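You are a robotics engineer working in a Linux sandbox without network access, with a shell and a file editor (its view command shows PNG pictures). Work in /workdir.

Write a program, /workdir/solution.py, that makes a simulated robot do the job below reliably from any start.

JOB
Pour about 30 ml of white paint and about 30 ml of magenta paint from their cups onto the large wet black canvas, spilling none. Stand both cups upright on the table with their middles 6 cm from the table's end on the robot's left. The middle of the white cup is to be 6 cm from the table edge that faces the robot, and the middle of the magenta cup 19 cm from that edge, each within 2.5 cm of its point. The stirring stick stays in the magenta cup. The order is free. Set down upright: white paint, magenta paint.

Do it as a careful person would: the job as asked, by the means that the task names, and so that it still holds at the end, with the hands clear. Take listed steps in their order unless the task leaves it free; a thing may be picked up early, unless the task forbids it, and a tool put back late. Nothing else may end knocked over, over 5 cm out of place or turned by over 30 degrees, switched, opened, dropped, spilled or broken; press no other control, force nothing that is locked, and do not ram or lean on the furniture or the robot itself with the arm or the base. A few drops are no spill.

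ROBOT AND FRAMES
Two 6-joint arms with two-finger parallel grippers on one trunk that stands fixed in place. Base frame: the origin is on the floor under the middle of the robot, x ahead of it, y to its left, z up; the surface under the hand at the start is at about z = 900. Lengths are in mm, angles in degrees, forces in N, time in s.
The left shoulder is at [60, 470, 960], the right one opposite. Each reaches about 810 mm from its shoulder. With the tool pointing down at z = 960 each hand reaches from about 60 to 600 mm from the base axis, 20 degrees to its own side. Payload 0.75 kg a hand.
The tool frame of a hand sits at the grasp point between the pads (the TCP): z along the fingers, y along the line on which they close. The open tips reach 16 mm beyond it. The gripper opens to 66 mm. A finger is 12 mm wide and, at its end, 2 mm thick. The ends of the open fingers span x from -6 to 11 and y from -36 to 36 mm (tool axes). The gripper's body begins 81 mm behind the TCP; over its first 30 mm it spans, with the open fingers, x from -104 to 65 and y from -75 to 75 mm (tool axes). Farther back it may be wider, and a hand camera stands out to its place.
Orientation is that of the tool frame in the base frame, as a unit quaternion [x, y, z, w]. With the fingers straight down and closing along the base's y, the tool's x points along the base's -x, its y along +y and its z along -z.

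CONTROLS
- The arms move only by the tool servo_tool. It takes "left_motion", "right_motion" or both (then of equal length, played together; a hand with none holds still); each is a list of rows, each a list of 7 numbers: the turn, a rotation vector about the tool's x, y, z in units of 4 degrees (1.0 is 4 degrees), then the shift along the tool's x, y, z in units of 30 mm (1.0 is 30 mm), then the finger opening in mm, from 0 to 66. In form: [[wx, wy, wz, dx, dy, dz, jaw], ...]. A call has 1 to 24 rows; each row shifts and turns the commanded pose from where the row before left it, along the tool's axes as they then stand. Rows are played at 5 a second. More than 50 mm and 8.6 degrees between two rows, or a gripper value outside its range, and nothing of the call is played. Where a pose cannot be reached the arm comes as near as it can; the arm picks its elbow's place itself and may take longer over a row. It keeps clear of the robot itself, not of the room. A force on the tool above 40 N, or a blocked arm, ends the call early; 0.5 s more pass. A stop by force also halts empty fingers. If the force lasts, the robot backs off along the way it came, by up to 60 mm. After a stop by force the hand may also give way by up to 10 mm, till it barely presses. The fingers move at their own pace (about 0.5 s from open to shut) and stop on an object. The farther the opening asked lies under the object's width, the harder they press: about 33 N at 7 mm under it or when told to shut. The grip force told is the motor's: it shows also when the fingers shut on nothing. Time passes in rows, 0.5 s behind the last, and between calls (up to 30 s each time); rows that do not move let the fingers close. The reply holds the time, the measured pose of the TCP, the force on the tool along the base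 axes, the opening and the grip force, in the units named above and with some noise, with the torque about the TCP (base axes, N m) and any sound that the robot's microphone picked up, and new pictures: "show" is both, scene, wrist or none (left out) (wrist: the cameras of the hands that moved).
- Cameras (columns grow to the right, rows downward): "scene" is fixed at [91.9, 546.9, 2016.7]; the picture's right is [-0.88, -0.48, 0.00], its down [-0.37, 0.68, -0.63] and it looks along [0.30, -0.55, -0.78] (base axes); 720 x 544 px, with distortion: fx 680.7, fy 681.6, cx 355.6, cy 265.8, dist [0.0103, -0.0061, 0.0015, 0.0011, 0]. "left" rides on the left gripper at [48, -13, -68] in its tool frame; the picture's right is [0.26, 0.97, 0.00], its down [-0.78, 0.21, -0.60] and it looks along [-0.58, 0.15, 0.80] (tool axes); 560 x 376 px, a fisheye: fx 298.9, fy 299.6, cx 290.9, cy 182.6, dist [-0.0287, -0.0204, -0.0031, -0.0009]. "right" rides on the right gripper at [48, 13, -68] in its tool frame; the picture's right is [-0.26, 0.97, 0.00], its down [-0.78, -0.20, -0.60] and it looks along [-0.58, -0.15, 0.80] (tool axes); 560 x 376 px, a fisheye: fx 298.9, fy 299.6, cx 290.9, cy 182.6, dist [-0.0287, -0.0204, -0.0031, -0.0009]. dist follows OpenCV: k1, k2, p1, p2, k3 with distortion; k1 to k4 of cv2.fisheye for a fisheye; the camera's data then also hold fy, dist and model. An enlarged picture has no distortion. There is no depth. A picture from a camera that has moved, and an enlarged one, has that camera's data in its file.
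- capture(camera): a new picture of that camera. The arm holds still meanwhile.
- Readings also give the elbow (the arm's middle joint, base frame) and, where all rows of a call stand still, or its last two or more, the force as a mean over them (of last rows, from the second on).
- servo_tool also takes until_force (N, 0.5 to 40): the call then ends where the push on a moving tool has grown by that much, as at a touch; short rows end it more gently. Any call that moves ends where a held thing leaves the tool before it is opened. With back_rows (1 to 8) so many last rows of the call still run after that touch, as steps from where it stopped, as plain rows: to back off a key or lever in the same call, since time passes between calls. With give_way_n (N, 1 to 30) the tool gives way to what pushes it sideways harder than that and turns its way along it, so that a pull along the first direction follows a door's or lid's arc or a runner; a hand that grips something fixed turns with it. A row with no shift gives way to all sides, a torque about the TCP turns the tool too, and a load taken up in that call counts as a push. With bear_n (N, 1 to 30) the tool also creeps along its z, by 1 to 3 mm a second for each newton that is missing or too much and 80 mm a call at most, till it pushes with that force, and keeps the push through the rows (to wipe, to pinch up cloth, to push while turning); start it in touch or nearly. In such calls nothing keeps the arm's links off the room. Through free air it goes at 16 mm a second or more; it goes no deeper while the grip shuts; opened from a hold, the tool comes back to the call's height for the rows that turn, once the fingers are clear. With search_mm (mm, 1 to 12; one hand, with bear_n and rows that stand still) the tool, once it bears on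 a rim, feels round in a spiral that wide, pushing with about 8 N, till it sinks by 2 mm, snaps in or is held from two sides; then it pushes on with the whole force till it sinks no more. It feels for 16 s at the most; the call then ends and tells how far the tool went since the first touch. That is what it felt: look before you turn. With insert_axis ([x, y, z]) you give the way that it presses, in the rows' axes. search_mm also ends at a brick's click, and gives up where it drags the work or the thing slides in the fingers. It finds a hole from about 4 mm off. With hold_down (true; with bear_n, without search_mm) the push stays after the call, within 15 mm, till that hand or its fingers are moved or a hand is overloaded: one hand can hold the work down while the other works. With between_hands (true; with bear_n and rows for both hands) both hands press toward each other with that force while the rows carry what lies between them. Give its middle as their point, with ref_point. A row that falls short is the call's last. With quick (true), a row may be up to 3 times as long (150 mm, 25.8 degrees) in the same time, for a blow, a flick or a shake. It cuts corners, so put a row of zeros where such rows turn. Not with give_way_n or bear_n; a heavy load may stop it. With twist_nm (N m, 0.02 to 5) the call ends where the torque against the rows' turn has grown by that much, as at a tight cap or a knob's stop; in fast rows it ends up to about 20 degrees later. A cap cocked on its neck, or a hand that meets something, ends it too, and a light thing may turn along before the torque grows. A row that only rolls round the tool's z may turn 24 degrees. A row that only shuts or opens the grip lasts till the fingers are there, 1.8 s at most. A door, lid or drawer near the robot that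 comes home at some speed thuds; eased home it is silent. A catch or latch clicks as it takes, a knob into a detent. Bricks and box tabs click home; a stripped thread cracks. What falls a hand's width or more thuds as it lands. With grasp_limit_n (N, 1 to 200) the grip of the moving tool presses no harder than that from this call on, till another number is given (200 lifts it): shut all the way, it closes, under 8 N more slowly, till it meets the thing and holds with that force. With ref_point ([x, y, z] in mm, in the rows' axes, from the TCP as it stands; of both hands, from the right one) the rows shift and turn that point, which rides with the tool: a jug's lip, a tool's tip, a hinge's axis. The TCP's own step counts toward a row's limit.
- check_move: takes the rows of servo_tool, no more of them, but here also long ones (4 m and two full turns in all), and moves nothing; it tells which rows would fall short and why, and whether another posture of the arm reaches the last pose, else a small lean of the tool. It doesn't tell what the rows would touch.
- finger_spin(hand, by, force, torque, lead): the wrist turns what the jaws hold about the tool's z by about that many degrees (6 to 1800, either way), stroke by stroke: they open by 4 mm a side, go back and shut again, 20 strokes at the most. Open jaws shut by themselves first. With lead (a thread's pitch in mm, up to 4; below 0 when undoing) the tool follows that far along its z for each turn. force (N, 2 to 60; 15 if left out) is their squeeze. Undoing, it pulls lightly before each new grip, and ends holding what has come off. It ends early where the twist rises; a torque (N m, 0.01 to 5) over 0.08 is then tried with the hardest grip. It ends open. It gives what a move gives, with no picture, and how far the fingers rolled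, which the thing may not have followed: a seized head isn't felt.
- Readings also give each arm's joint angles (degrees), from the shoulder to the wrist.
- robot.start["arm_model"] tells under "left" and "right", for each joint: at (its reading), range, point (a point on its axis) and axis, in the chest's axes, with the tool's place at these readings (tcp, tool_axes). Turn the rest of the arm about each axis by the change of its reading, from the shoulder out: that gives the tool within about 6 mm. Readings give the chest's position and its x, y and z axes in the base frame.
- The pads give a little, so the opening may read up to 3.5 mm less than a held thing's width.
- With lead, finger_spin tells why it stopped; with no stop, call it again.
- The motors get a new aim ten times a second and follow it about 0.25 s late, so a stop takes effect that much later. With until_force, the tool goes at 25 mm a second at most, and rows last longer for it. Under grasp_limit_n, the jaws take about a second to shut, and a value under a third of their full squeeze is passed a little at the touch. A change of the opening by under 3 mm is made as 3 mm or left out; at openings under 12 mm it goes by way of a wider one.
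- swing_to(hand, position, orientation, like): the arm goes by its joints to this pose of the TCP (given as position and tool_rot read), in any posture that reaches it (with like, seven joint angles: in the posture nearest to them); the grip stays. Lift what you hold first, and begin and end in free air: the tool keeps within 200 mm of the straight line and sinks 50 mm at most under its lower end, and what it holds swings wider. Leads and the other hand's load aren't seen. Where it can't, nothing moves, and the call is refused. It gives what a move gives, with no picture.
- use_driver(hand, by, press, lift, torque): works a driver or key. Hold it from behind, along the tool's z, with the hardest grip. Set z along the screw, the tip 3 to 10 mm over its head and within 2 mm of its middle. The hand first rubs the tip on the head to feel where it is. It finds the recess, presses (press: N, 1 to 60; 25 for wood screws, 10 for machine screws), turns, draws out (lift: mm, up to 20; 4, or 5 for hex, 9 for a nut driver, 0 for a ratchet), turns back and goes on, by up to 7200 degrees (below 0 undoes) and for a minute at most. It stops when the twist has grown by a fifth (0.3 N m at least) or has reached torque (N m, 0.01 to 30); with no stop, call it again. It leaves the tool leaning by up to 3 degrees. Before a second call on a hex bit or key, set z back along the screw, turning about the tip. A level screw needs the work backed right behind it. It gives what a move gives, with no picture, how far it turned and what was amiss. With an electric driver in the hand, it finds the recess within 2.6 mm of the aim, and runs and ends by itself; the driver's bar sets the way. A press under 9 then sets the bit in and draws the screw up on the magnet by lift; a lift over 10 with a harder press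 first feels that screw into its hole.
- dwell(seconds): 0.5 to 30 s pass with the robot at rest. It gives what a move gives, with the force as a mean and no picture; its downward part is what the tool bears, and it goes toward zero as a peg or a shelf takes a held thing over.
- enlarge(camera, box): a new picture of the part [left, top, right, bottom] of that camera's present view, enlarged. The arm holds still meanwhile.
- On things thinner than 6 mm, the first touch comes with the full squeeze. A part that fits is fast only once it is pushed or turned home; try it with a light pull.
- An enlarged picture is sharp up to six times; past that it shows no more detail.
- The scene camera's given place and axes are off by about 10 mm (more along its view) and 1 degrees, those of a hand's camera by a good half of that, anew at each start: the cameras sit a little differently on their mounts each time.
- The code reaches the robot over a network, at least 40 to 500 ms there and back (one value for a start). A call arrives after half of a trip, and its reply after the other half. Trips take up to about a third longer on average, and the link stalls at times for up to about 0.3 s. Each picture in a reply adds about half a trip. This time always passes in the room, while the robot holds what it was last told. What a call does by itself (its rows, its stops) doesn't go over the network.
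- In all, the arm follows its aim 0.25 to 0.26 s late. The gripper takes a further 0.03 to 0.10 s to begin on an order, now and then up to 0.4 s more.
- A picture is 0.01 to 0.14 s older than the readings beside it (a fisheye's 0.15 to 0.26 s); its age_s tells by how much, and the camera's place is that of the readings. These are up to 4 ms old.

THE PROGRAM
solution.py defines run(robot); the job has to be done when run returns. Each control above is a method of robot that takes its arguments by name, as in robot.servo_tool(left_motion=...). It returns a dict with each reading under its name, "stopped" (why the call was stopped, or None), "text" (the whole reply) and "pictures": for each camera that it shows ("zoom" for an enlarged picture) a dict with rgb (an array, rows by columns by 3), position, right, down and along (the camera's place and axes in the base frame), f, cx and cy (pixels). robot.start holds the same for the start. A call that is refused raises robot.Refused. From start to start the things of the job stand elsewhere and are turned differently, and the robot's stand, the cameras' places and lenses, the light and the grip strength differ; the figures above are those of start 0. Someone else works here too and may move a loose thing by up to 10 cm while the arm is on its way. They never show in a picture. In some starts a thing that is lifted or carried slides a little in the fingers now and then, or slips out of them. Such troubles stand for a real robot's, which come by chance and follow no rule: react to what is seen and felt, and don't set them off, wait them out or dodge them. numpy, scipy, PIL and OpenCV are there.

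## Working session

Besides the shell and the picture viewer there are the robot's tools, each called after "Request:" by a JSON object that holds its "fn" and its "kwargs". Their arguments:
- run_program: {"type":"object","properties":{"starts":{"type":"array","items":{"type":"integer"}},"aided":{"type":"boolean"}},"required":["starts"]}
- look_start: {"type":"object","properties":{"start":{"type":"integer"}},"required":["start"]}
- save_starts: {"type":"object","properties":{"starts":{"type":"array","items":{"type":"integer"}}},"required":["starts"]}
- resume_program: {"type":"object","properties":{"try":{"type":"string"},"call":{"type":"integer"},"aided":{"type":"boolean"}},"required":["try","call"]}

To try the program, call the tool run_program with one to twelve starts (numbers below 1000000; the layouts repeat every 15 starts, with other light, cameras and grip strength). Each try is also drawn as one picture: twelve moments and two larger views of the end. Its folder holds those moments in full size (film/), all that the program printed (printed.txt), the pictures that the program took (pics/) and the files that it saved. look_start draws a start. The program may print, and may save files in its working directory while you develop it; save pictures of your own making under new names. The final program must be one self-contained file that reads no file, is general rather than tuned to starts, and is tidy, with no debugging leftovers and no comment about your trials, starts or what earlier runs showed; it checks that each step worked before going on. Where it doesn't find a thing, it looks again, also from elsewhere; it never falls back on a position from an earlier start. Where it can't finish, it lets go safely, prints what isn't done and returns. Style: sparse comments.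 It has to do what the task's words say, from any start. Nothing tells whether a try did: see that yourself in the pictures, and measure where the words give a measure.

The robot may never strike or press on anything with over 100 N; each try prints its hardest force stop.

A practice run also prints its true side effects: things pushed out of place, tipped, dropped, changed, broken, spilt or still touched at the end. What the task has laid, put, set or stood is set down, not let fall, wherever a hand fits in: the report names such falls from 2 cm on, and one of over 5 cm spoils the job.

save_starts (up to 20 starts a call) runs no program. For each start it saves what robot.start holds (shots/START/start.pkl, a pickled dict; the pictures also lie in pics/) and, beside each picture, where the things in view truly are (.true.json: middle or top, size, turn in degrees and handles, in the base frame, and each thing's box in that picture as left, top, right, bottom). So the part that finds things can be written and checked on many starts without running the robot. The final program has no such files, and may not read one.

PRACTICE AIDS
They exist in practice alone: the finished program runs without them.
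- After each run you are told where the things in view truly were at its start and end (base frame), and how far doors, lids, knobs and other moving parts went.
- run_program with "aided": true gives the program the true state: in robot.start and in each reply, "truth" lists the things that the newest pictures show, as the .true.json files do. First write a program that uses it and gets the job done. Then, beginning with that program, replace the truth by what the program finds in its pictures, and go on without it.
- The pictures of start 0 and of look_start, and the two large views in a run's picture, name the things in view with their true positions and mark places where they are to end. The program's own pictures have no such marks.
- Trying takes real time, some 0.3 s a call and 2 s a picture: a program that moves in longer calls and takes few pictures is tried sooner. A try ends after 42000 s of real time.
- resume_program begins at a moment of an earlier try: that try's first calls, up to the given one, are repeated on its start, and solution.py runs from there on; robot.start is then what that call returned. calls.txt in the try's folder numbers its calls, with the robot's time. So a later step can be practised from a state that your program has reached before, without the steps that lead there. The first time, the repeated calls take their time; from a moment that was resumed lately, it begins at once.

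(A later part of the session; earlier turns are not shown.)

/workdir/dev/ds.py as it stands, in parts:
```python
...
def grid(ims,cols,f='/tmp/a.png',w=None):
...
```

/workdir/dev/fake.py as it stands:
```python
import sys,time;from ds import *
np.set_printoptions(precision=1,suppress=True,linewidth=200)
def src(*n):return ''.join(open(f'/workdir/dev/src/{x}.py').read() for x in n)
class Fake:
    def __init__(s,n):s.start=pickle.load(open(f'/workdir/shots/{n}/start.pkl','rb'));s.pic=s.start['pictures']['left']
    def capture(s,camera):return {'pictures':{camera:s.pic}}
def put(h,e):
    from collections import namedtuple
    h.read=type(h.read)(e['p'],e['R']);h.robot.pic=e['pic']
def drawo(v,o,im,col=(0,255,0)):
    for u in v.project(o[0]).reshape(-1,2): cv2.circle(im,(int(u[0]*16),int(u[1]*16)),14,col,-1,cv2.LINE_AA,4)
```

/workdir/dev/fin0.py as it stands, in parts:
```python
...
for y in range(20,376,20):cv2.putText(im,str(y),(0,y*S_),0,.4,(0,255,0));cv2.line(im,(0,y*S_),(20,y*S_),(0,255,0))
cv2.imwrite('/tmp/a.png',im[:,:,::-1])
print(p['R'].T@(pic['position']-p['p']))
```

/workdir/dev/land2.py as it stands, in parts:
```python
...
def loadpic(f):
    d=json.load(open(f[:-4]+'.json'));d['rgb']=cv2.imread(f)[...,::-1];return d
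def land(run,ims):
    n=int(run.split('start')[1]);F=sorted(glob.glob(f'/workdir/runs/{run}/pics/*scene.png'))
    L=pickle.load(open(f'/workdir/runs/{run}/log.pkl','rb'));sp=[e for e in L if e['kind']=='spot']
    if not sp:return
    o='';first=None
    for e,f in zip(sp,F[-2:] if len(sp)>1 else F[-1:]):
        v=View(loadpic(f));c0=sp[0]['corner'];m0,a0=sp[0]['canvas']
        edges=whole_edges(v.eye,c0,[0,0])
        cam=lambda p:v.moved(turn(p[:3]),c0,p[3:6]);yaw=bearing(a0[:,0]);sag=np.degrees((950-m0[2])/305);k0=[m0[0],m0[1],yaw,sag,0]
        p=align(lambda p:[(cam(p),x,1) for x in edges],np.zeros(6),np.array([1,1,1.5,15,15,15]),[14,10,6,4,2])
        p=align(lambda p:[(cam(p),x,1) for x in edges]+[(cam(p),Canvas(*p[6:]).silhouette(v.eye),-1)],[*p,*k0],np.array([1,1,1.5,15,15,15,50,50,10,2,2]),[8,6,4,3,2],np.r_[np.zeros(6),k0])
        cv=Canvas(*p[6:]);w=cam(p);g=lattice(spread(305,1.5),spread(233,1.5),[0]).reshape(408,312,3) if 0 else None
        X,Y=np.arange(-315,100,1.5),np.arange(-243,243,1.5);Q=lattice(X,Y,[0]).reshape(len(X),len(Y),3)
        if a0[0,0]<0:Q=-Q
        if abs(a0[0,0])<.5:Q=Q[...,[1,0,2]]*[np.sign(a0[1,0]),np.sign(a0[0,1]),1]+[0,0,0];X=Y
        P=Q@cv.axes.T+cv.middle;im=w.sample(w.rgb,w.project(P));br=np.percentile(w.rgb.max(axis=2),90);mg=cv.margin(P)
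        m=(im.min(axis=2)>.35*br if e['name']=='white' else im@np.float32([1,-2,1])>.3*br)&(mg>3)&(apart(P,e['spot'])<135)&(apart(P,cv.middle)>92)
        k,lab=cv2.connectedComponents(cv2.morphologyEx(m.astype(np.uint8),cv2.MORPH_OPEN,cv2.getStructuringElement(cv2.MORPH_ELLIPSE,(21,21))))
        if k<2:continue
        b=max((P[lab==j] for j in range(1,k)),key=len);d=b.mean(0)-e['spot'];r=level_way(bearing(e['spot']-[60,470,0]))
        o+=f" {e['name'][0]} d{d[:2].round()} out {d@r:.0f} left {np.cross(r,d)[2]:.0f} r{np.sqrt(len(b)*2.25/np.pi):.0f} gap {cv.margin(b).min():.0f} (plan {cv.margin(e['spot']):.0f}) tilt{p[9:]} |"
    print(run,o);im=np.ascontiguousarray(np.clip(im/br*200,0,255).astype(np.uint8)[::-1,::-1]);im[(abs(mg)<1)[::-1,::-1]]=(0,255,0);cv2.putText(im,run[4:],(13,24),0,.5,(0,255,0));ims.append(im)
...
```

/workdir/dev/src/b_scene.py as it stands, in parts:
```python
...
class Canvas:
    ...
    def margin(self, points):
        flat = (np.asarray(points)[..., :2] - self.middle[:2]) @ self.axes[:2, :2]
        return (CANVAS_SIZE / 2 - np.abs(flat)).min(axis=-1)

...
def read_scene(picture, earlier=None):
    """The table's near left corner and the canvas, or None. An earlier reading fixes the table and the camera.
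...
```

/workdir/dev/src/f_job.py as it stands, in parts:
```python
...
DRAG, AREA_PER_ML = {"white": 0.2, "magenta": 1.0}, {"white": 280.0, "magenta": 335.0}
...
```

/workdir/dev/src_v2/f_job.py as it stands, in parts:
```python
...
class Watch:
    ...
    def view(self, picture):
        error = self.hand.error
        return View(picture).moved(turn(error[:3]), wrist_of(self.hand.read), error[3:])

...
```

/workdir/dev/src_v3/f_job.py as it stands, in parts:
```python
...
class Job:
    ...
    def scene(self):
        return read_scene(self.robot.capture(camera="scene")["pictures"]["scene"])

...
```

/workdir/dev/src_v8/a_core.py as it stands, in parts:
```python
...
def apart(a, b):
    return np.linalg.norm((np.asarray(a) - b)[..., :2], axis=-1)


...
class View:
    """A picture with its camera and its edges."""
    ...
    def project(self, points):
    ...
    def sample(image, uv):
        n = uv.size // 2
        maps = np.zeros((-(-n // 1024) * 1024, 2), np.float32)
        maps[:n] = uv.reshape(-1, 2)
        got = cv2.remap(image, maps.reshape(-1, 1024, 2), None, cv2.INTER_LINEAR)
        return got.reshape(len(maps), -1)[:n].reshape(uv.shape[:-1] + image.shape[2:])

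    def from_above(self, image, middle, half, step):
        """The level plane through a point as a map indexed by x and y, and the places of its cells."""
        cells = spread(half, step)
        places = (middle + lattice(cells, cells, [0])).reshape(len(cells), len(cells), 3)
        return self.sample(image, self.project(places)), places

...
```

Request:
{"fn": "run_program", "kwargs": {"starts": [92,95,98,100,103,105,106,108,109,112,114,116]}}

```text
start 92: the program ran to its end; ended at 338 s after 158 calls; force stops 0; side effects: none; picture: runs/030_start92/film.png
truly, at the start (base frame, mm): white paint cup middle [438.0, 206.0, 948.0], turned 179.0 degrees; large wet canvas middle [619.0, -235.0, 925.0], turned 10.0 degrees; island top middle [879.0, -491.0, 881.0], turned 90.0 degrees; magenta paint cup middle [559.0, 166.0, 947.0], turned 90.0 degrees; white-dipped stirring stick middle [339.0, -539.0, 901.0], turned -75.0 degrees; silicone spatula middle [440.0, -654.0, 907.0], turned -8.0 degrees; magenta-dipped stirring stick middle [564.0, 183.0, 971.0], turned 75.0 degrees; navy-dipped stirring stick middle [670.0, -632.0, 971.0], turned -157.0 degrees
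truly, at the end (base frame, mm): white paint cup middle [347.0, 180.0, 948.0], turned -180.0 degrees; large wet canvas middle [619.0, -235.0, 925.0], turned 10.0 degrees; island top middle [879.0, -491.0, 881.0], turned 90.0 degrees; magenta paint cup middle [480.0, 180.0, 947.0], turned 87.0 degrees; white-dipped stirring stick middle [339.0, -539.0, 901.0], turned -75.0 degrees; magenta-dipped stirring stick middle [466.0, 171.0, 970.0], turned -155.0 degrees; silicone spatula middle [440.0, -654.0, 907.0], turned -8.0 degrees; navy-dipped stirring stick middle [670.0, -632.0, 971.0], turned -157.0 degrees; measuring jug middle [697.0, -625.0, 962.0], turned -171.0 degrees
truly, parts that move: torch gas knob turns from 0 (shut) to 90 (open) degrees: 0 at the start, 0 to 0 on the way, 0 at the end; torch igniter button slides from 0 (shut) to 6 (open) mm: -0 at the start, -0 to -0 on the way, -0 at the end
Done: about 31 ml of the white paint are poured
Done: about 28 ml of the magenta paint are poured

start 95: the program ran to its end; ended at 315 s after 150 calls; force stops 0; side effects: none; picture: runs/030_start95/film.png
truly, at the start (base frame, mm): white paint cup middle [519.0, 252.0, 948.0], turned 5.0 degrees; large wet canvas middle [569.0, -240.0, 908.0], turned -1.0 degrees; island top middle [929.0, -441.0, 881.0], turned 90.0 degrees; magenta paint cup middle [609.0, 216.0, 947.0], turned 90.0 degrees; white-dipped stirring stick middle [389.0, -489.0, 901.0], turned -74.0 degrees; silicone spatula middle [490.0, -604.0, 907.0], turned -8.0 degrees; magenta-dipped stirring stick middle [614.0, 233.0, 971.0], turned 75.0 degrees
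truly, at the end (base frame, mm): white paint cup middle [396.0, 233.0, 948.0], turned -4.0 degrees; large wet canvas middle [569.0, -240.0, 908.0], turned -1.0 degrees; island top middle [929.0, -441.0, 881.0], turned 90.0 degrees; magenta paint cup middle [522.0, 225.0, 947.0], turned 86.0 degrees; white-dipped stirring stick middle [389.0, -489.0, 901.0], turned -74.0 degrees; silicone spatula middle [490.0, -604.0, 907.0], turned -8.0 degrees; magenta-dipped stirring stick middle [538.0, 228.0, 970.0], turned 14.0 degrees; navy-dipped stirring stick middle [720.0, -582.0, 971.0], turned -157.0 degrees; measuring jug middle [747.0, -575.0, 962.0], turned -171.0 degrees
truly, parts that move: torch gas knob turns from 0 (shut) to 90 (open) degrees: 0 at the start, 0 to 0 on the way, 0 at the end; torch igniter button slides from 0 (shut) to 6 (open) mm: -0 at the start, -0 to -0 on the way, -0 at the end
Done: about 30 ml of the white paint are poured
Done: about 31 ml of the magenta paint are poured

start 98: the program ran to its end; ended at 304 s after 148 calls; force stops 0; side effects: none; picture: runs/030_start98/film.png
truly, at the start (base frame, mm): white paint cup middle [425.0, 233.0, 948.0], turned 159.0 degrees; large wet canvas middle [641.0, -178.0, 925.0], turned -171.0 degrees; island top middle [879.0, -441.0, 881.0], turned 90.0 degrees; magenta paint cup middle [559.0, 216.0, 947.0], turned 90.0 degrees; white-dipped stirring stick middle [339.0, -489.0, 901.0], turned -75.0 degrees; silicone spatula middle [440.0, -604.0, 907.0], turned -8.0 degrees; magenta-dipped stirring stick middle [564.0, 233.0, 971.0], turned 75.0 degrees; navy-dipped stirring stick middle [670.0, -582.0, 971.0], turned -157.0 degrees
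truly, at the end (base frame, mm): white paint cup middle [349.0, 229.0, 948.0], turned 159.0 degrees; large wet canvas middle [641.0, -178.0, 925.0], turned -171.0 degrees; island top middle [879.0, -441.0, 881.0], turned 90.0 degrees; magenta paint cup middle [475.0, 229.0, 947.0], turned 91.0 degrees; white-dipped stirring stick middle [339.0, -489.0, 901.0], turned -75.0 degrees; silicone spatula middle [440.0, -604.0, 907.0], turned -8.0 degrees; navy-dipped stirring stick middle [670.0, -582.0, 971.0], turned -157.0 degrees; magenta-dipped stirring stick middle [457.0, 223.0, 972.0], turned 172.0 degrees; measuring jug middle [697.0, -575.0, 962.0], turned -171.0 degrees; water spray bottle trigger middle [630.0, -793.0, 1080.0], turned to -0.0 degrees (shut 0.0, open 20.0); water spray bottle middle [600.0, -785.0, 1012.0], turned 165.0 degrees; kitchen scale tare button middle [509.0, -792.0, 919.0], slid to -0.0 (shut 0.0, open 2.0)
truly, parts that move: water spray bottle trigger turns from 0 (shut) to 20 (open) degrees: -0 at the start, -0 to -0 on the way, -0 at the end; torch gas knob turns from 0 (shut) to 90 (open) degrees: 0 at the start, 0 to 0 on the way, 0 at the end; torch igniter button slides from 0 (shut) to 6 (open) mm: -0 at the start, -0 to -0 on the way, -0 at the end; kitchen scale tare button slides from 0 (shut) to 2 (open) mm: -0 at the start, -0 to -0 on the way, -0 at the end
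Done: about 30 ml of the white paint are poured
Done: about 29 ml of the magenta paint are poured

start 100: the program ran to its end; ended at 278 s after 145 calls; force stops 0; side effects: none; picture: runs/030_start100/film.png
truly, at the start (base frame, mm): white paint cup middle [455.0, 177.0, 948.0], turned -138.0 degrees; large wet canvas middle [661.0, -146.0, 925.0], turned -1.0 degrees; island top middle [879.0, -491.0, 881.0], turned 90.0 degrees; magenta paint cup middle [559.0, 166.0, 947.0], turned 90.0 degrees; white-dipped stirring stick middle [339.0, -539.0, 901.0], turned -75.0 degrees; silicone spatula middle [440.0, -654.0, 907.0], turned -8.0 degrees; magenta-dipped stirring stick middle [564.0, 183.0, 971.0], turned 75.0 degrees; navy-dipped stirring stick middle [670.0, -632.0, 971.0], turned -157.0 degrees
truly, at the end (base frame, mm): white paint cup middle [342.0, 180.0, 948.0], turned -123.0 degrees; large wet canvas middle [661.0, -146.0, 925.0], turned -1.0 degrees; island top middle [879.0, -491.0, 881.0], turned 90.0 degrees; magenta paint cup middle [475.0, 178.0, 947.0], turned 90.0 degrees; white-dipped stirring stick middle [339.0, -539.0, 901.0], turned -75.0 degrees; magenta-dipped stirring stick middle [459.0, 181.0, 970.0], turned 172.0 degrees; silicone spatula middle [440.0, -654.0, 907.0], turned -8.0 degrees; measuring jug middle [697.0, -625.0, 962.0], turned -171.0 degrees
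truly, parts that move: torch gas knob turns from 0 (shut) to 90 (open) degrees: 0 at the start, 0 to 0 on the way, 0 at the end; torch igniter button slides from 0 (shut) to 6 (open) mm: -0 at the start, -0 to -0 on the way, -0 at the end
Done: about 30 ml of the white paint are poured
Done: about 30 ml of the magenta paint are poured

start 103: the program ran to its end; ended at 371 s after 172 calls; force stops 0; side effects: none; picture: runs/030_start103/film.png
truly, at the start (base frame, mm): white paint cup middle [468.0, 181.0, 948.0], turned 165.0 degrees; large wet canvas middle [666.0, -211.0, 925.0], turned -170.0 degrees; island top middle [879.0, -491.0, 881.0], turned 90.0 degrees; magenta paint cup middle [559.0, 166.0, 947.0], turned 90.0 degrees; white-dipped stirring stick middle [339.0, -539.0, 901.0], turned -75.0 degrees; silicone spatula middle [440.0, -654.0, 907.0], turned -8.0 degrees; magenta-dipped stirring stick middle [564.0, 183.0, 971.0], turned 75.0 degrees; navy-dipped stirring stick middle [670.0, -632.0, 971.0], turned -157.0 degrees
truly, at the end (base frame, mm): white paint cup middle [343.0, 178.0, 948.0], turned 151.0 degrees; large wet canvas middle [666.0, -211.0, 925.0], turned -170.0 degrees; island top middle [879.0, -491.0, 881.0], turned 90.0 degrees; magenta paint cup middle [474.0, 178.0, 947.0], turned 104.0 degrees; white-dipped stirring stick middle [339.0, -539.0, 901.0], turned -75.0 degrees; magenta-dipped stirring stick middle [492.0, 176.0, 970.0], turned 9.0 degrees; silicone spatula middle [440.0, -654.0, 907.0], turned -8.0 degrees; navy-dipped stirring stick middle [670.0, -632.0, 971.0], turned -157.0 degrees; measuring jug middle [697.0, -625.0, 962.0], turned -171.0 degrees
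truly, parts that move: torch gas knob turns from 0 (shut) to 90 (open) degrees: 0 at the start, 0 to 0 on the way, 0 at the end; torch igniter button slides from 0 (shut) to 6 (open) mm: -0 at the start, -0 to -0 on the way, -0 at the end
Done: about 26 ml of the white paint are poured
Done: about 29 ml of the magenta paint are poured

start 105: the program ran to its end; ended at 294 s after 145 calls; force stops 0; side effects: none; picture: runs/030_start105/film.png
truly, at the start (base frame, mm): white paint cup middle [415.0, 203.0, 948.0], turned -62.0 degrees; large wet canvas middle [635.0, -211.0, 925.0], turned -91.0 degrees; island top middle [879.0, -491.0, 881.0], turned 90.0 degrees; magenta paint cup middle [559.0, 166.0, 947.0], turned 90.0 degrees; white-dipped stirring stick middle [339.0, -539.0, 901.0], turned -75.0 degrees; silicone spatula middle [440.0, -654.0, 907.0], turned -8.0 degrees; magenta-dipped stirring stick middle [564.0, 183.0, 971.0], turned 75.0 degrees; navy-dipped stirring stick middle [670.0, -632.0, 971.0], turned -157.0 degrees
truly, at the end (base frame, mm): white paint cup middle [347.0, 178.0, 948.0], turned -61.0 degrees; large wet canvas middle [635.0, -211.0, 925.0], turned -91.0 degrees; island top middle [879.0, -491.0, 881.0], turned 90.0 degrees; magenta paint cup middle [478.0, 180.0, 947.0], turned 87.0 degrees; white-dipped stirring stick middle [339.0, -539.0, 901.0], turned -75.0 degrees; silicone spatula middle [440.0, -654.0, 907.0], turned -8.0 degrees; magenta-dipped stirring stick middle [461.0, 177.0, 970.0], turned 177.0 degrees; navy-dipped stirring stick middle [670.0, -632.0, 971.0], turned -157.0 degrees; measuring jug middle [697.0, -625.0, 962.0], turned -171.0 degrees
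truly, parts that move: torch gas knob turns from 0 (shut) to 90 (open) degrees: 0 at the start, 0 to 0 on the way, 0 at the end; torch igniter button slides from 0 (shut) to 6 (open) mm: -0 at the start, -0 to -0 on the way, -0 at the end
Done: about 31 ml of the white paint are poured
Done: about 34 ml of the magenta paint are poured

start 106: the program ran to its end; ended at 285 s after 147 calls; force stops 0; side effects: none; picture: runs/030_start106/film.png
truly, at the start (base frame, mm): white paint cup middle [449.0, 122.0, 948.0], turned 23.0 degrees; large wet canvas middle [609.0, -209.0, 925.0], turned 5.0 degrees; island top middle [879.0, -541.0, 881.0], turned 90.0 degrees; magenta paint cup middle [559.0, 116.0, 947.0], turned 90.0 degrees; white-dipped stirring stick middle [339.0, -589.0, 901.0], turned -75.0 degrees; silicone spatula middle [440.0, -704.0, 907.0], turned -8.0 degrees
truly, at the end (base frame, mm): white paint cup middle [349.0, 128.0, 948.0], turned 26.0 degrees; large wet canvas middle [609.0, -209.0, 925.0], turned 5.0 degrees; island top middle [879.0, -541.0, 881.0], turned 90.0 degrees; magenta paint cup middle [480.0, 128.0, 947.0], turned 106.0 degrees; white-dipped stirring stick middle [339.0, -589.0, 901.0], turned -75.0 degrees; magenta-dipped stirring stick middle [466.0, 119.0, 970.0], turned -159.0 degrees; silicone spatula middle [440.0, -704.0, 907.0], turned -8.0 degrees; navy-dipped stirring stick middle [670.0, -682.0, 971.0], turned -157.0 degrees; measuring jug middle [697.0, -675.0, 962.0], turned -171.0 degrees
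truly, parts that move: torch gas knob turns from 0 (shut) to 90 (open) degrees: 0 at the start, 0 to 0 on the way, 0 at the end; torch igniter button slides from 0 (shut) to 6 (open) mm: -0 at the start, -0 to -0 on the way, -0 at the end
Done: about 31 ml of the white paint are poured
Done: about 31 ml of the magenta paint are poured

start 108: the program ran to its end; ended at 387 s after 173 calls; force stops 0; side effects: none; picture: runs/030_start108/film.png
truly, at the start (base frame, mm): white paint cup middle [462.0, 138.0, 948.0], turned -26.0 degrees; large wet canvas middle [564.0, -258.0, 925.0], turned 5.0 degrees; island top middle [879.0, -541.0, 881.0], turned 90.0 degrees; magenta paint cup middle [559.0, 116.0, 947.0], turned 90.0 degrees; white-dipped stirring stick middle [339.0, -589.0, 901.0], turned -75.0 degrees; silicone spatula middle [440.0, -704.0, 907.0], turned -8.0 degrees
truly, at the end (base frame, mm): white paint cup middle [350.0, 128.0, 948.0], turned -51.0 degrees; large wet canvas middle [562.0, -256.0, 926.0], turned 5.0 degrees; island top middle [879.0, -541.0, 881.0], turned 90.0 degrees; magenta paint cup middle [479.0, 125.0, 947.0], turned 89.0 degrees; white-dipped stirring stick middle [339.0, -589.0, 901.0], turned -75.0 degrees; magenta-dipped stirring stick middle [467.0, 136.0, 970.0], turned 139.0 degrees; silicone spatula middle [440.0, -704.0, 907.0], turned -8.0 degrees; navy-dipped stirring stick middle [670.0, -682.0, 971.0], turned -157.0 degrees; measuring jug middle [697.0, -675.0, 962.0], turned -171.0 degrees
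truly, parts that move: torch gas knob turns from 0 (shut) to 90 (open) degrees: 0 at the start, 0 to 0 on the way, 0 at the end; torch igniter button slides from 0 (shut) to 6 (open) mm: -0 at the start, -0 to -0 on the way, -0 at the end
Done: about 30 ml of the white paint are poured
Done: about 30 ml of the magenta paint are poured

start 109: the program ran to its end; ended at 281 s after 139 calls; force stops 0; side effects: none; picture: runs/030_start109/film.png
truly, at the start (base frame, mm): white paint cup middle [428.0, 197.0, 948.0], turned -75.0 degrees; large wet canvas middle [554.0, -184.0, 925.0], turned 172.0 degrees; island top middle [879.0, -491.0, 881.0], turned 90.0 degrees; magenta paint cup middle [559.0, 166.0, 947.0], turned 90.0 degrees; white-dipped stirring stick middle [339.0, -539.0, 901.0], turned -75.0 degrees; silicone spatula middle [440.0, -654.0, 907.0], turned -8.0 degrees; magenta-dipped stirring stick middle [564.0, 183.0, 971.0], turned 75.0 degrees; navy-dipped stirring stick middle [670.0, -632.0, 971.0], turned -157.0 degrees
truly, at the end (base frame, mm): white paint cup middle [343.0, 178.0, 948.0], turned -75.0 degrees; large wet canvas middle [554.0, -184.0, 925.0], turned 172.0 degrees; island top middle [879.0, -491.0, 881.0], turned 90.0 degrees; magenta paint cup middle [473.0, 180.0, 947.0], turned 98.0 degrees; white-dipped stirring stick middle [339.0, -539.0, 901.0], turned -75.0 degrees; silicone spatula middle [440.0, -654.0, 907.0], turned -8.0 degrees; magenta-dipped stirring stick middle [463.0, 166.0, 970.0], turned -140.0 degrees; navy-dipped stirring stick middle [670.0, -632.0, 971.0], turned -157.0 degrees; measuring jug middle [697.0, -625.0, 962.0], turned -171.0 degrees
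truly, parts that move: torch gas knob turns from 0 (shut) to 90 (open) degrees: 0 at the start, 0 to 0 on the way, 0 at the end; torch igniter button slides from 0 (shut) to 6 (open) mm: -0 at the start, -0 to -0 on the way, -0 at the end
Done: about 27 ml of the white paint are poured
Done: about 34 ml of the magenta paint are poured

start 112: the program ran to its end; ended at 263 s after 141 calls; force stops 0; side effects: none; picture: runs/030_start112/film.png
truly, at the start (base frame, mm): white paint cup middle [454.0, 195.0, 948.0], turned -99.0 degrees; large wet canvas middle [568.0, -150.0, 925.0], turned -179.0 degrees; island top middle [879.0, -491.0, 881.0], turned 90.0 degrees; magenta paint cup middle [559.0, 166.0, 947.0], turned 90.0 degrees; white-dipped stirring stick middle [339.0, -539.0, 901.0], turned -75.0 degrees; silicone spatula middle [440.0, -654.0, 907.0], turned -8.0 degrees; magenta-dipped stirring stick middle [564.0, 183.0, 971.0], turned 75.0 degrees; navy-dipped stirring stick middle [670.0, -632.0, 971.0], turned -157.0 degrees
truly, at the end (base frame, mm): white paint cup middle [346.0, 179.0, 948.0], turned -98.0 degrees; large wet canvas middle [567.0, -148.0, 925.0], turned -179.0 degrees; island top middle [879.0, -491.0, 881.0], turned 90.0 degrees; magenta paint cup middle [478.0, 179.0, 947.0], turned 86.0 degrees; white-dipped stirring stick middle [339.0, -539.0, 901.0], turned -75.0 degrees; magenta-dipped stirring stick middle [461.0, 178.0, 970.0], turned 175.0 degrees; silicone spatula middle [440.0, -654.0, 907.0], turned -8.0 degrees; navy-dipped stirring stick middle [670.0, -632.0, 971.0], turned -157.0 degrees; measuring jug middle [697.0, -625.0, 962.0], turned -171.0 degrees
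truly, parts that move: torch gas knob turns from 0 (shut) to 90 (open) degrees: 0 at the start, 0 to 0 on the way, 0 at the end; torch igniter button slides from 0 (shut) to 6 (open) mm: -0 at the start, -0 to -0 on the way, -0 at the end
Done: about 30 ml of the white paint are poured
Done: about 32 ml of the magenta paint are poured

start 114: the program ran to its end; ended at 277 s after 147 calls; force stops 0; side effects: none; picture: runs/030_start114/film.png
truly, at the start (base frame, mm): white paint cup middle [466.0, 241.0, 948.0], turned 148.0 degrees; large wet canvas middle [604.0, -136.0, 909.0], turned 3.0 degrees; island top middle [929.0, -441.0, 881.0], turned 90.0 degrees; magenta paint cup middle [609.0, 216.0, 947.0], turned 90.0 degrees; white-dipped stirring stick middle [389.0, -489.0, 901.0], turned -75.0 degrees; silicone spatula middle [490.0, -604.0, 907.0], turned -8.0 degrees; magenta-dipped stirring stick middle [614.0, 233.0, 971.0], turned 75.0 degrees
truly, at the end (base frame, mm): white paint cup middle [396.0, 228.0, 948.0], turned 148.0 degrees; large wet canvas middle [604.0, -136.0, 909.0], turned 3.0 degrees; island top middle [929.0, -441.0, 881.0], turned 90.0 degrees; magenta paint cup middle [528.0, 228.0, 947.0], turned 86.0 degrees; white-dipped stirring stick middle [389.0, -489.0, 901.0], turned -75.0 degrees; silicone spatula middle [490.0, -604.0, 907.0], turned -8.0 degrees; magenta-dipped stirring stick middle [511.0, 224.0, 970.0], turned 179.0 degrees; navy-dipped stirring stick middle [720.0, -582.0, 971.0], turned -157.0 degrees; measuring jug middle [747.0, -575.0, 962.0], turned -171.0 degrees
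truly, parts that move: torch gas knob turns from 0 (shut) to 90 (open) degrees: 0 at the start, 0 to 0 on the way, 0 at the end; torch igniter button slides from 0 (shut) to 6 (open) mm: -0 at the start, -0 to -0 on the way, -0 at the end
Done: about 29 ml of the white paint are poured
Done: about 29 ml of the magenta paint are poured

start 116: the program ran to its end; ended at 267 s after 142 calls; force stops 0; side effects: none; picture: runs/030_start116/film.png
truly, at the start (base frame, mm): white paint cup middle [465.0, 156.0, 948.0], turned -10.0 degrees; large wet canvas middle [708.0, -204.0, 925.0], turned -178.0 degrees; island top middle [879.0, -491.0, 881.0], turned 90.0 degrees; magenta paint cup middle [559.0, 166.0, 947.0], turned 90.0 degrees; white-dipped stirring stick middle [339.0, -539.0, 901.0], turned -75.0 degrees; silicone spatula middle [440.0, -654.0, 907.0], turned -8.0 degrees; magenta-dipped stirring stick middle [564.0, 183.0, 971.0], turned 75.0 degrees; navy-dipped stirring stick middle [670.0, -632.0, 971.0], turned -157.0 degrees
truly, at the end (base frame, mm): white paint cup middle [350.0, 179.0, 948.0], turned -4.0 degrees; large wet canvas middle [708.0, -204.0, 925.0], turned -178.0 degrees; island top middle [879.0, -491.0, 881.0], turned 90.0 degrees; magenta paint cup middle [477.0, 178.0, 947.0], turned 90.0 degrees; white-dipped stirring stick middle [339.0, -539.0, 901.0], turned -75.0 degrees; silicone spatula middle [440.0, -654.0, 907.0], turned -8.0 degrees; magenta-dipped stirring stick middle [465.0, 165.0, 970.0], turned -143.0 degrees; navy-dipped stirring stick middle [670.0, -632.0, 971.0], turned -157.0 degrees; measuring jug middle [697.0, -625.0, 962.0], turned -171.0 degrees
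truly, parts that move: torch gas knob turns from 0 (shut) to 90 (open) degrees: 0 at the start, 0 to 0 on the way, 0 at the end; torch igniter button slides from 0 (shut) to 6 (open) mm: -0 at the start, -0 to -0 on the way, -0 at the end
Done: about 27 ml of the white paint are poured
Done: about 31 ml of the magenta paint are poured
```

```bash
cd /workdir/dev; cat > end.py <<'E'
from rp import *
from land2 import loadpic
ims=[];full=[]
for d in sorted(glob.glob(f'/workdir/runs/{sys.argv[1]}*'),key=lambda p:int(p.split('start')[1])):
    n=int(d.split('start')[1]);F=sorted(glob.glob(d+'/pics/*scene.png'));pic=loadpic(F[1]);sc=read_scene(pic) or read_scene(loadpic(F[2]))
    fr=cv2.imread(sorted(glob.glob(d+'/film/*'))[-1])[...,::-1];H,W=pic['rgb'].shape[:2];w=round(400*W/H);x0=(640-w)//2;fr=fr[:,x0:x0+w]
    pic=dict(pic,rgb=cv2.resize(fr,(W,H),interpolation=cv2.INTER_CUBIC));now=read_scene(pic,sc) or sc;cv=now.canvas
    v=View(pic);v.eye,v.axes=sc.view.eye,sc.view.axes
    im,P=v.from_above(v.rgb,cv.middle+[-110,90,0],260,1.5);P[...,2]=cv.middle[2]-(P-cv.middle)[...,:2]@cv.axes[:2,2];im=v.sample(v.rgb,v.project(P))
    br=np.percentile(v.rgb.max(axis=2),90);mg=cv.margin(P);ok=(mg>2)&(apart(P,cv.middle)>84)
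    mm=im@np.float32([1,-2,1]);M=(mm>.5*np.percentile(mm[ok&(mm>.3*br)],60))&ok
    Wt=(im.min(axis=2)>.45*br)&ok&~M;o='';out=np.clip(im/br*200,0,255).astype(np.uint8)
    def blob(m,near=None):
        k,lab=cv2.connectedComponents(cv2.morphologyEx(m.astype(np.uint8),cv2.MORPH_OPEN,cv2.getStructuringElement(cv2.MORPH_ELLIPSE,(13,13))))
        return max((lab==j for j in range(1,k)),key=lambda b:b.sum()-(0 if near is None else 15*apart(P[b].mean(0),near)))
    m=blob(M);wt=blob(Wt,P[m].mean(0))
    for nm,b in (('white',wt),('magenta',m)):
        o+=f' {nm} {b.sum()*2.25/AREA_PER_ML[nm]:.0f} ml gap {mg[b].min():.0f}';out[cv2.morphologyEx(b.astype(np.uint8),cv2.MORPH_GRADIENT,np.ones((2,2)))>0]=(0,255,255)
    print(n,o);out[abs(mg)<1]=(0,255,0);out=np.ascontiguousarray(out[::-1,::-1]);cv2.putText(out,str(n),(10,24),0,.7,(255,255,0));ims.append(out)
    full.append(np.ascontiguousarray(fr))
grid(full,4);os.rename('/tmp/a.png','/tmp/b.png');grid(ims,4)
E
python end.py 030
```

```text
92  white 32 ml gap 57 magenta 26 ml gap 65
95  white 27 ml gap 61 magenta 23 ml gap 99
98  white 31 ml gap 62 magenta 19 ml gap 79
100  white 40 ml gap 64 magenta 22 ml gap 75
103  white 35 ml gap 56 magenta 19 ml gap 69
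105  white 38 ml gap 57 magenta 29 ml gap 80
106  white 25 ml gap 71 magenta 26 ml gap 70
108  white 46 ml gap 38 magenta 30 ml gap 46
109  white 21 ml gap 56 magenta 4 ml gap 158
112  white 58 ml gap 58 magenta 18 ml gap 86
114  white 31 ml gap 65 magenta 19 ml gap 131
116  white 53 ml gap 43 magenta 21 ml gap 64
```

View /tmp/a.png

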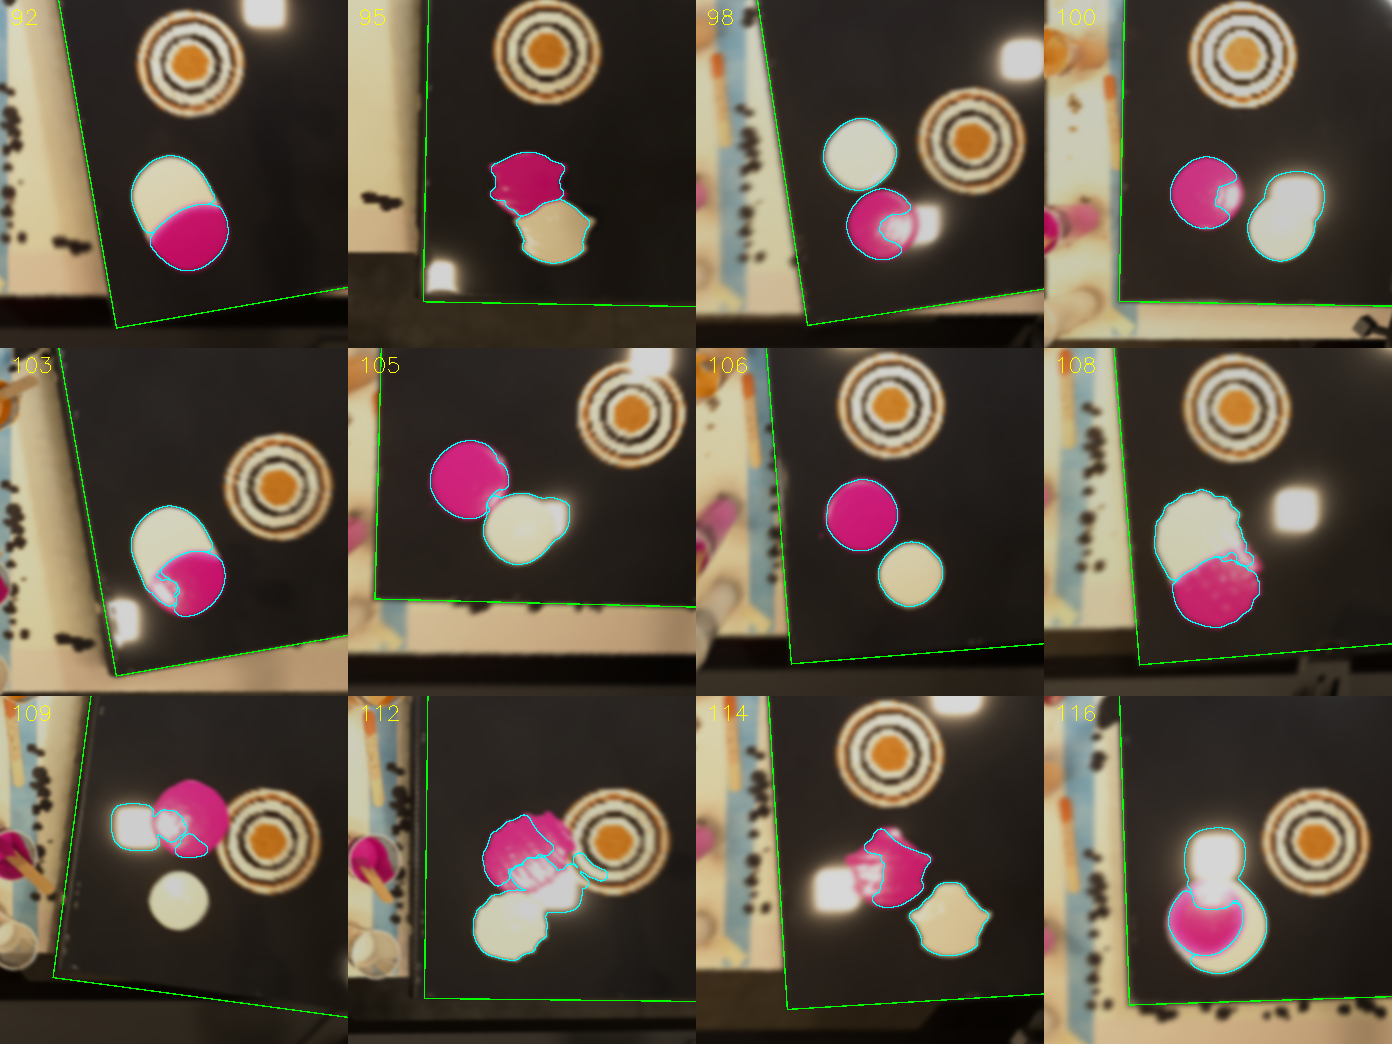

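View /tmp/b.png

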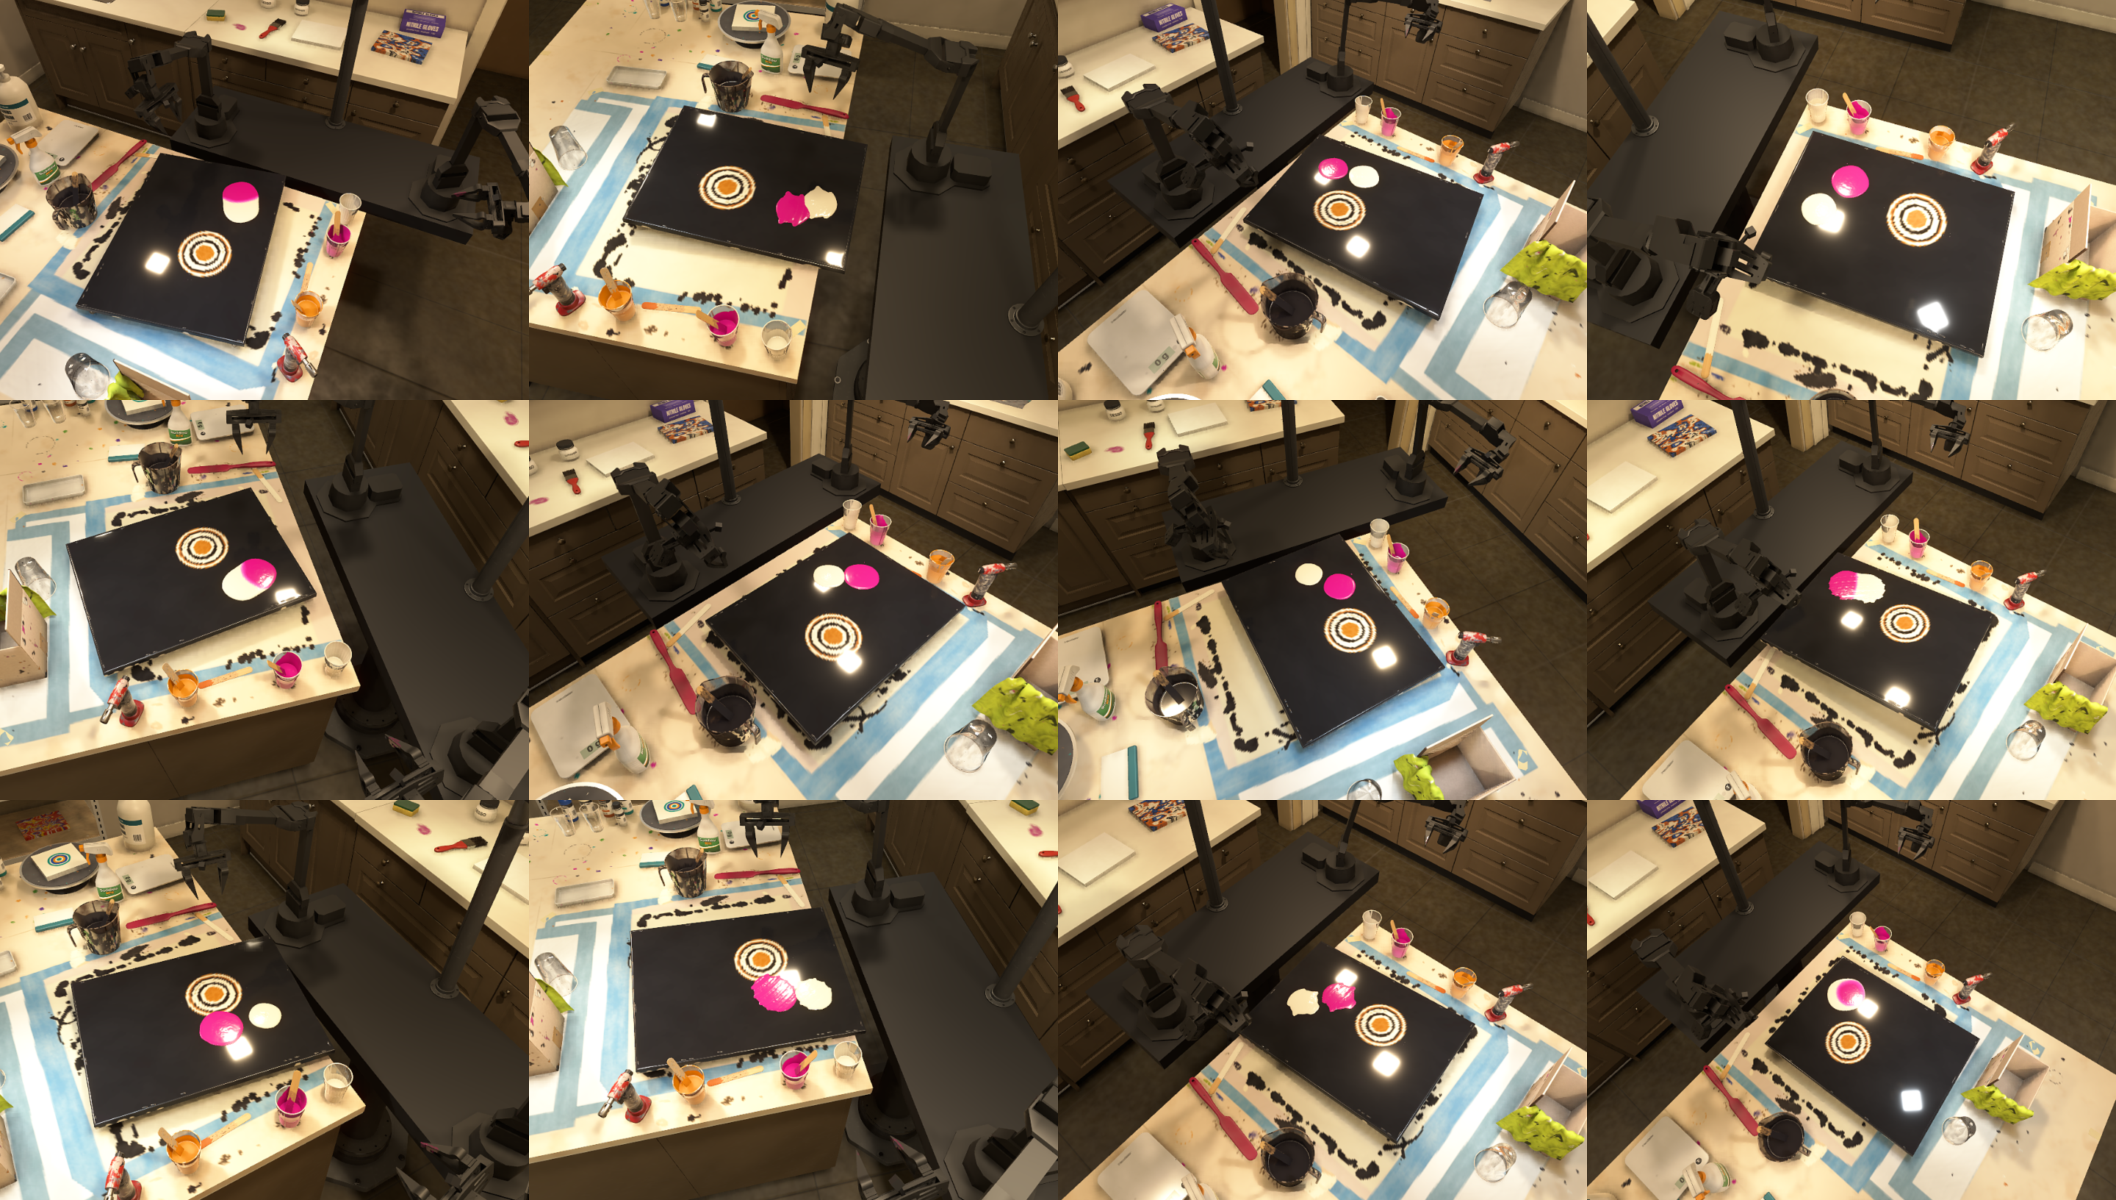

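```bash
cd /workdir/dev; cat > end2.py <<'E'
from rp import *
from land2 import loadpic
ims=[];rng=np.random.default_rng(0)
def circle(m):
    c=max(cv2.findContours(m.astype(np.uint8),cv2.RETR_EXTERNAL,cv2.CHAIN_APPROX_NONE)[0],key=cv2.contourArea)[:,0].astype(float);best=(0,)
    fit=lambda p:np.linalg.lstsq(np.c_[2*p,np.ones(len(p))],(p**2).sum(1),rcond=None)[0]
    for _ in range(1500):
        a=fit(c[rng.choice(len(c),3,replace=False)]);r=np.sqrt(max(a[2]+a[:2]@a[:2],1));i=abs(np.linalg.norm(c-a[:2],axis=1)-r)<1.5
        if 20<r<60 and i.sum()>best[0]:best=(i.sum(),i)
    a=fit(c[best[1]]);return a[:2],np.sqrt(a[2]+a[:2]@a[:2])+.5
for d in sorted(glob.glob(f'/workdir/runs/{sys.argv[1]}*'),key=lambda p:int(p.split('start')[1])):
    n=int(d.split('start')[1]);F=sorted(glob.glob(d+'/pics/*scene.png'));pic=loadpic(F[1]);sc=read_scene(pic) or read_scene(loadpic(F[2]));cv=sc.canvas;o=''
    fr=cv2.imread(sorted(glob.glob(d+'/film/*'))[-1])[...,::-1];H,W=pic['rgb'].shape[:2];w=round(400*W/H);x0=(640-w)//2
    def top(rgb):
        v=View(dict(pic,rgb=rgb));v.eye,v.axes=sc.view.eye,sc.view.axes
        _,P=v.from_above(v.rgb,cv.middle+[-130,80,0],170,1.5);P[...,2]=cv.middle[2]-(P-cv.middle)[...,:2]@cv.axes[:2,2]
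        return v.sample(v.rgb,v.project(P))/np.percentile(v.rgb.max(axis=2),90),(cv.margin(P)>8)&(apart(P,cv.middle)>82)
    for nm,rgb in (('white',loadpic(F[-1])['rgb']),('magenta',cv2.resize(fr[:,x0:x0+w],(W,H),interpolation=cv2.INTER_CUBIC))):
        im,ok=top(rgb);m=(im.min(axis=2)>.45 if nm=='white' else im@np.float32([1,-2,1])>.3)&ok
        c,r=circle(m);out=np.clip(im*200,0,255).astype(np.uint8).copy();cv2.circle(out,tuple(int(x) for x in c.round()),int(round(r)),(0,255,255),1)
        ml=np.pi*(1.5*r)**2/AREA_PER_ML[nm];o+=f' {nm} r{1.5*r:.0f} {ml:.0f} ml';out=np.ascontiguousarray(out[::-1,::-1]);cv2.putText(out,f'{n} {ml:.0f}',(5,18),0,.55,(255,255,0));ims.append(out)
    print(n,o)
grid(ims,6)
E
python end2.py 030; cmp /workdir/solution.py /workdir/runs/030_start92/solution.py && echo "solution.py is the tested file"
```

```text
92  white r50 28 ml magenta r62 36 ml
95  white r49 27 ml magenta r52 25 ml
98  white r55 34 ml magenta r55 28 ml
100  white r50 28 ml magenta r55 28 ml
103  white r49 27 ml magenta r61 34 ml
105  white r53 32 ml magenta r61 35 ml
106  white r50 28 ml magenta r58 31 ml
108  white r55 33 ml magenta r65 40 ml
109  white r44 22 ml magenta r53 27 ml
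112  white r51 29 ml magenta r52 25 ml
114  white r51 29 ml magenta r56 30 ml
116  white r49 27 ml magenta r57 31 ml
solution.py is the tested file
```

View /tmp/a.png

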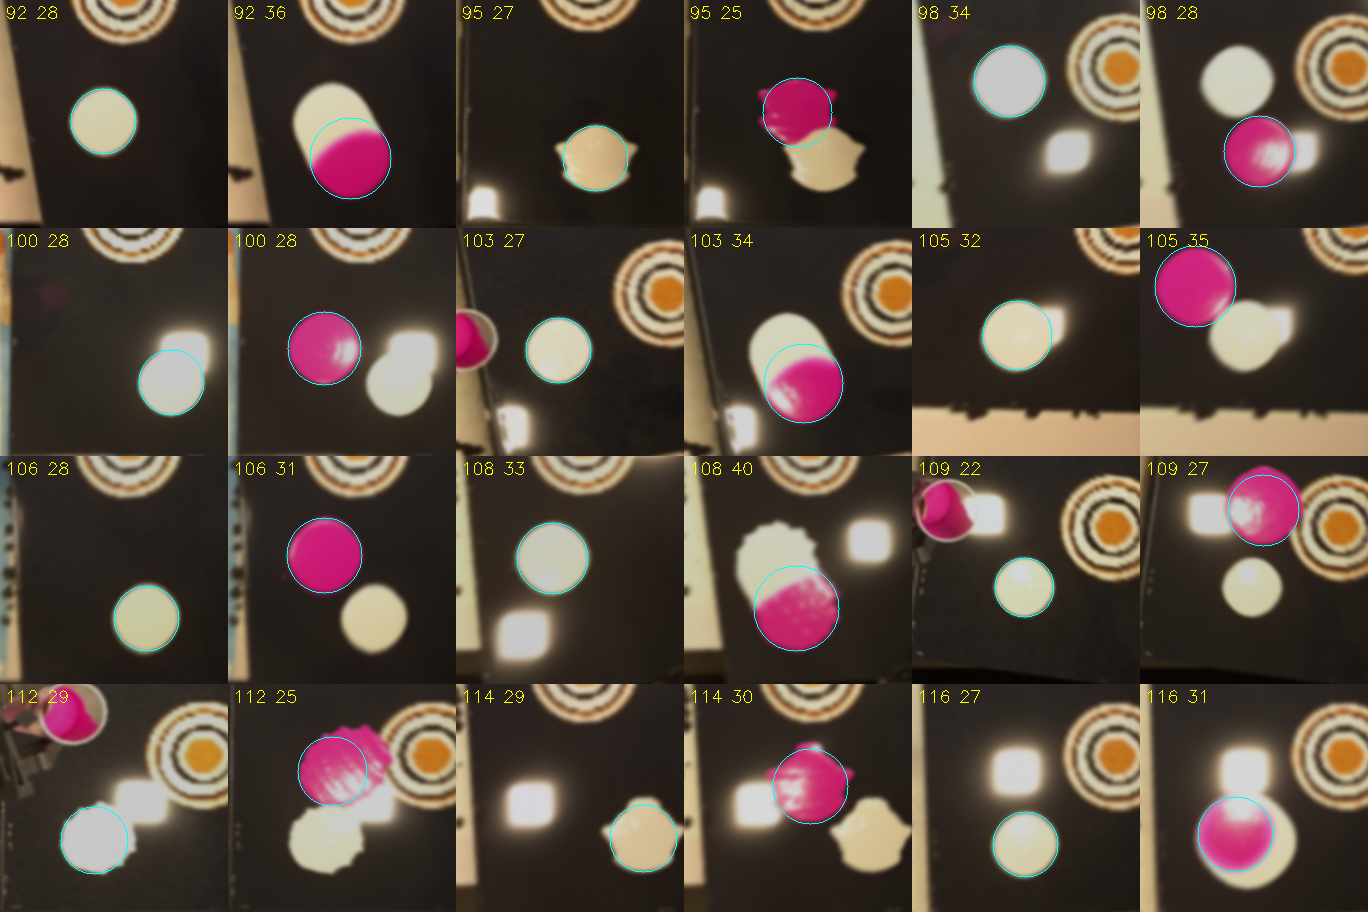

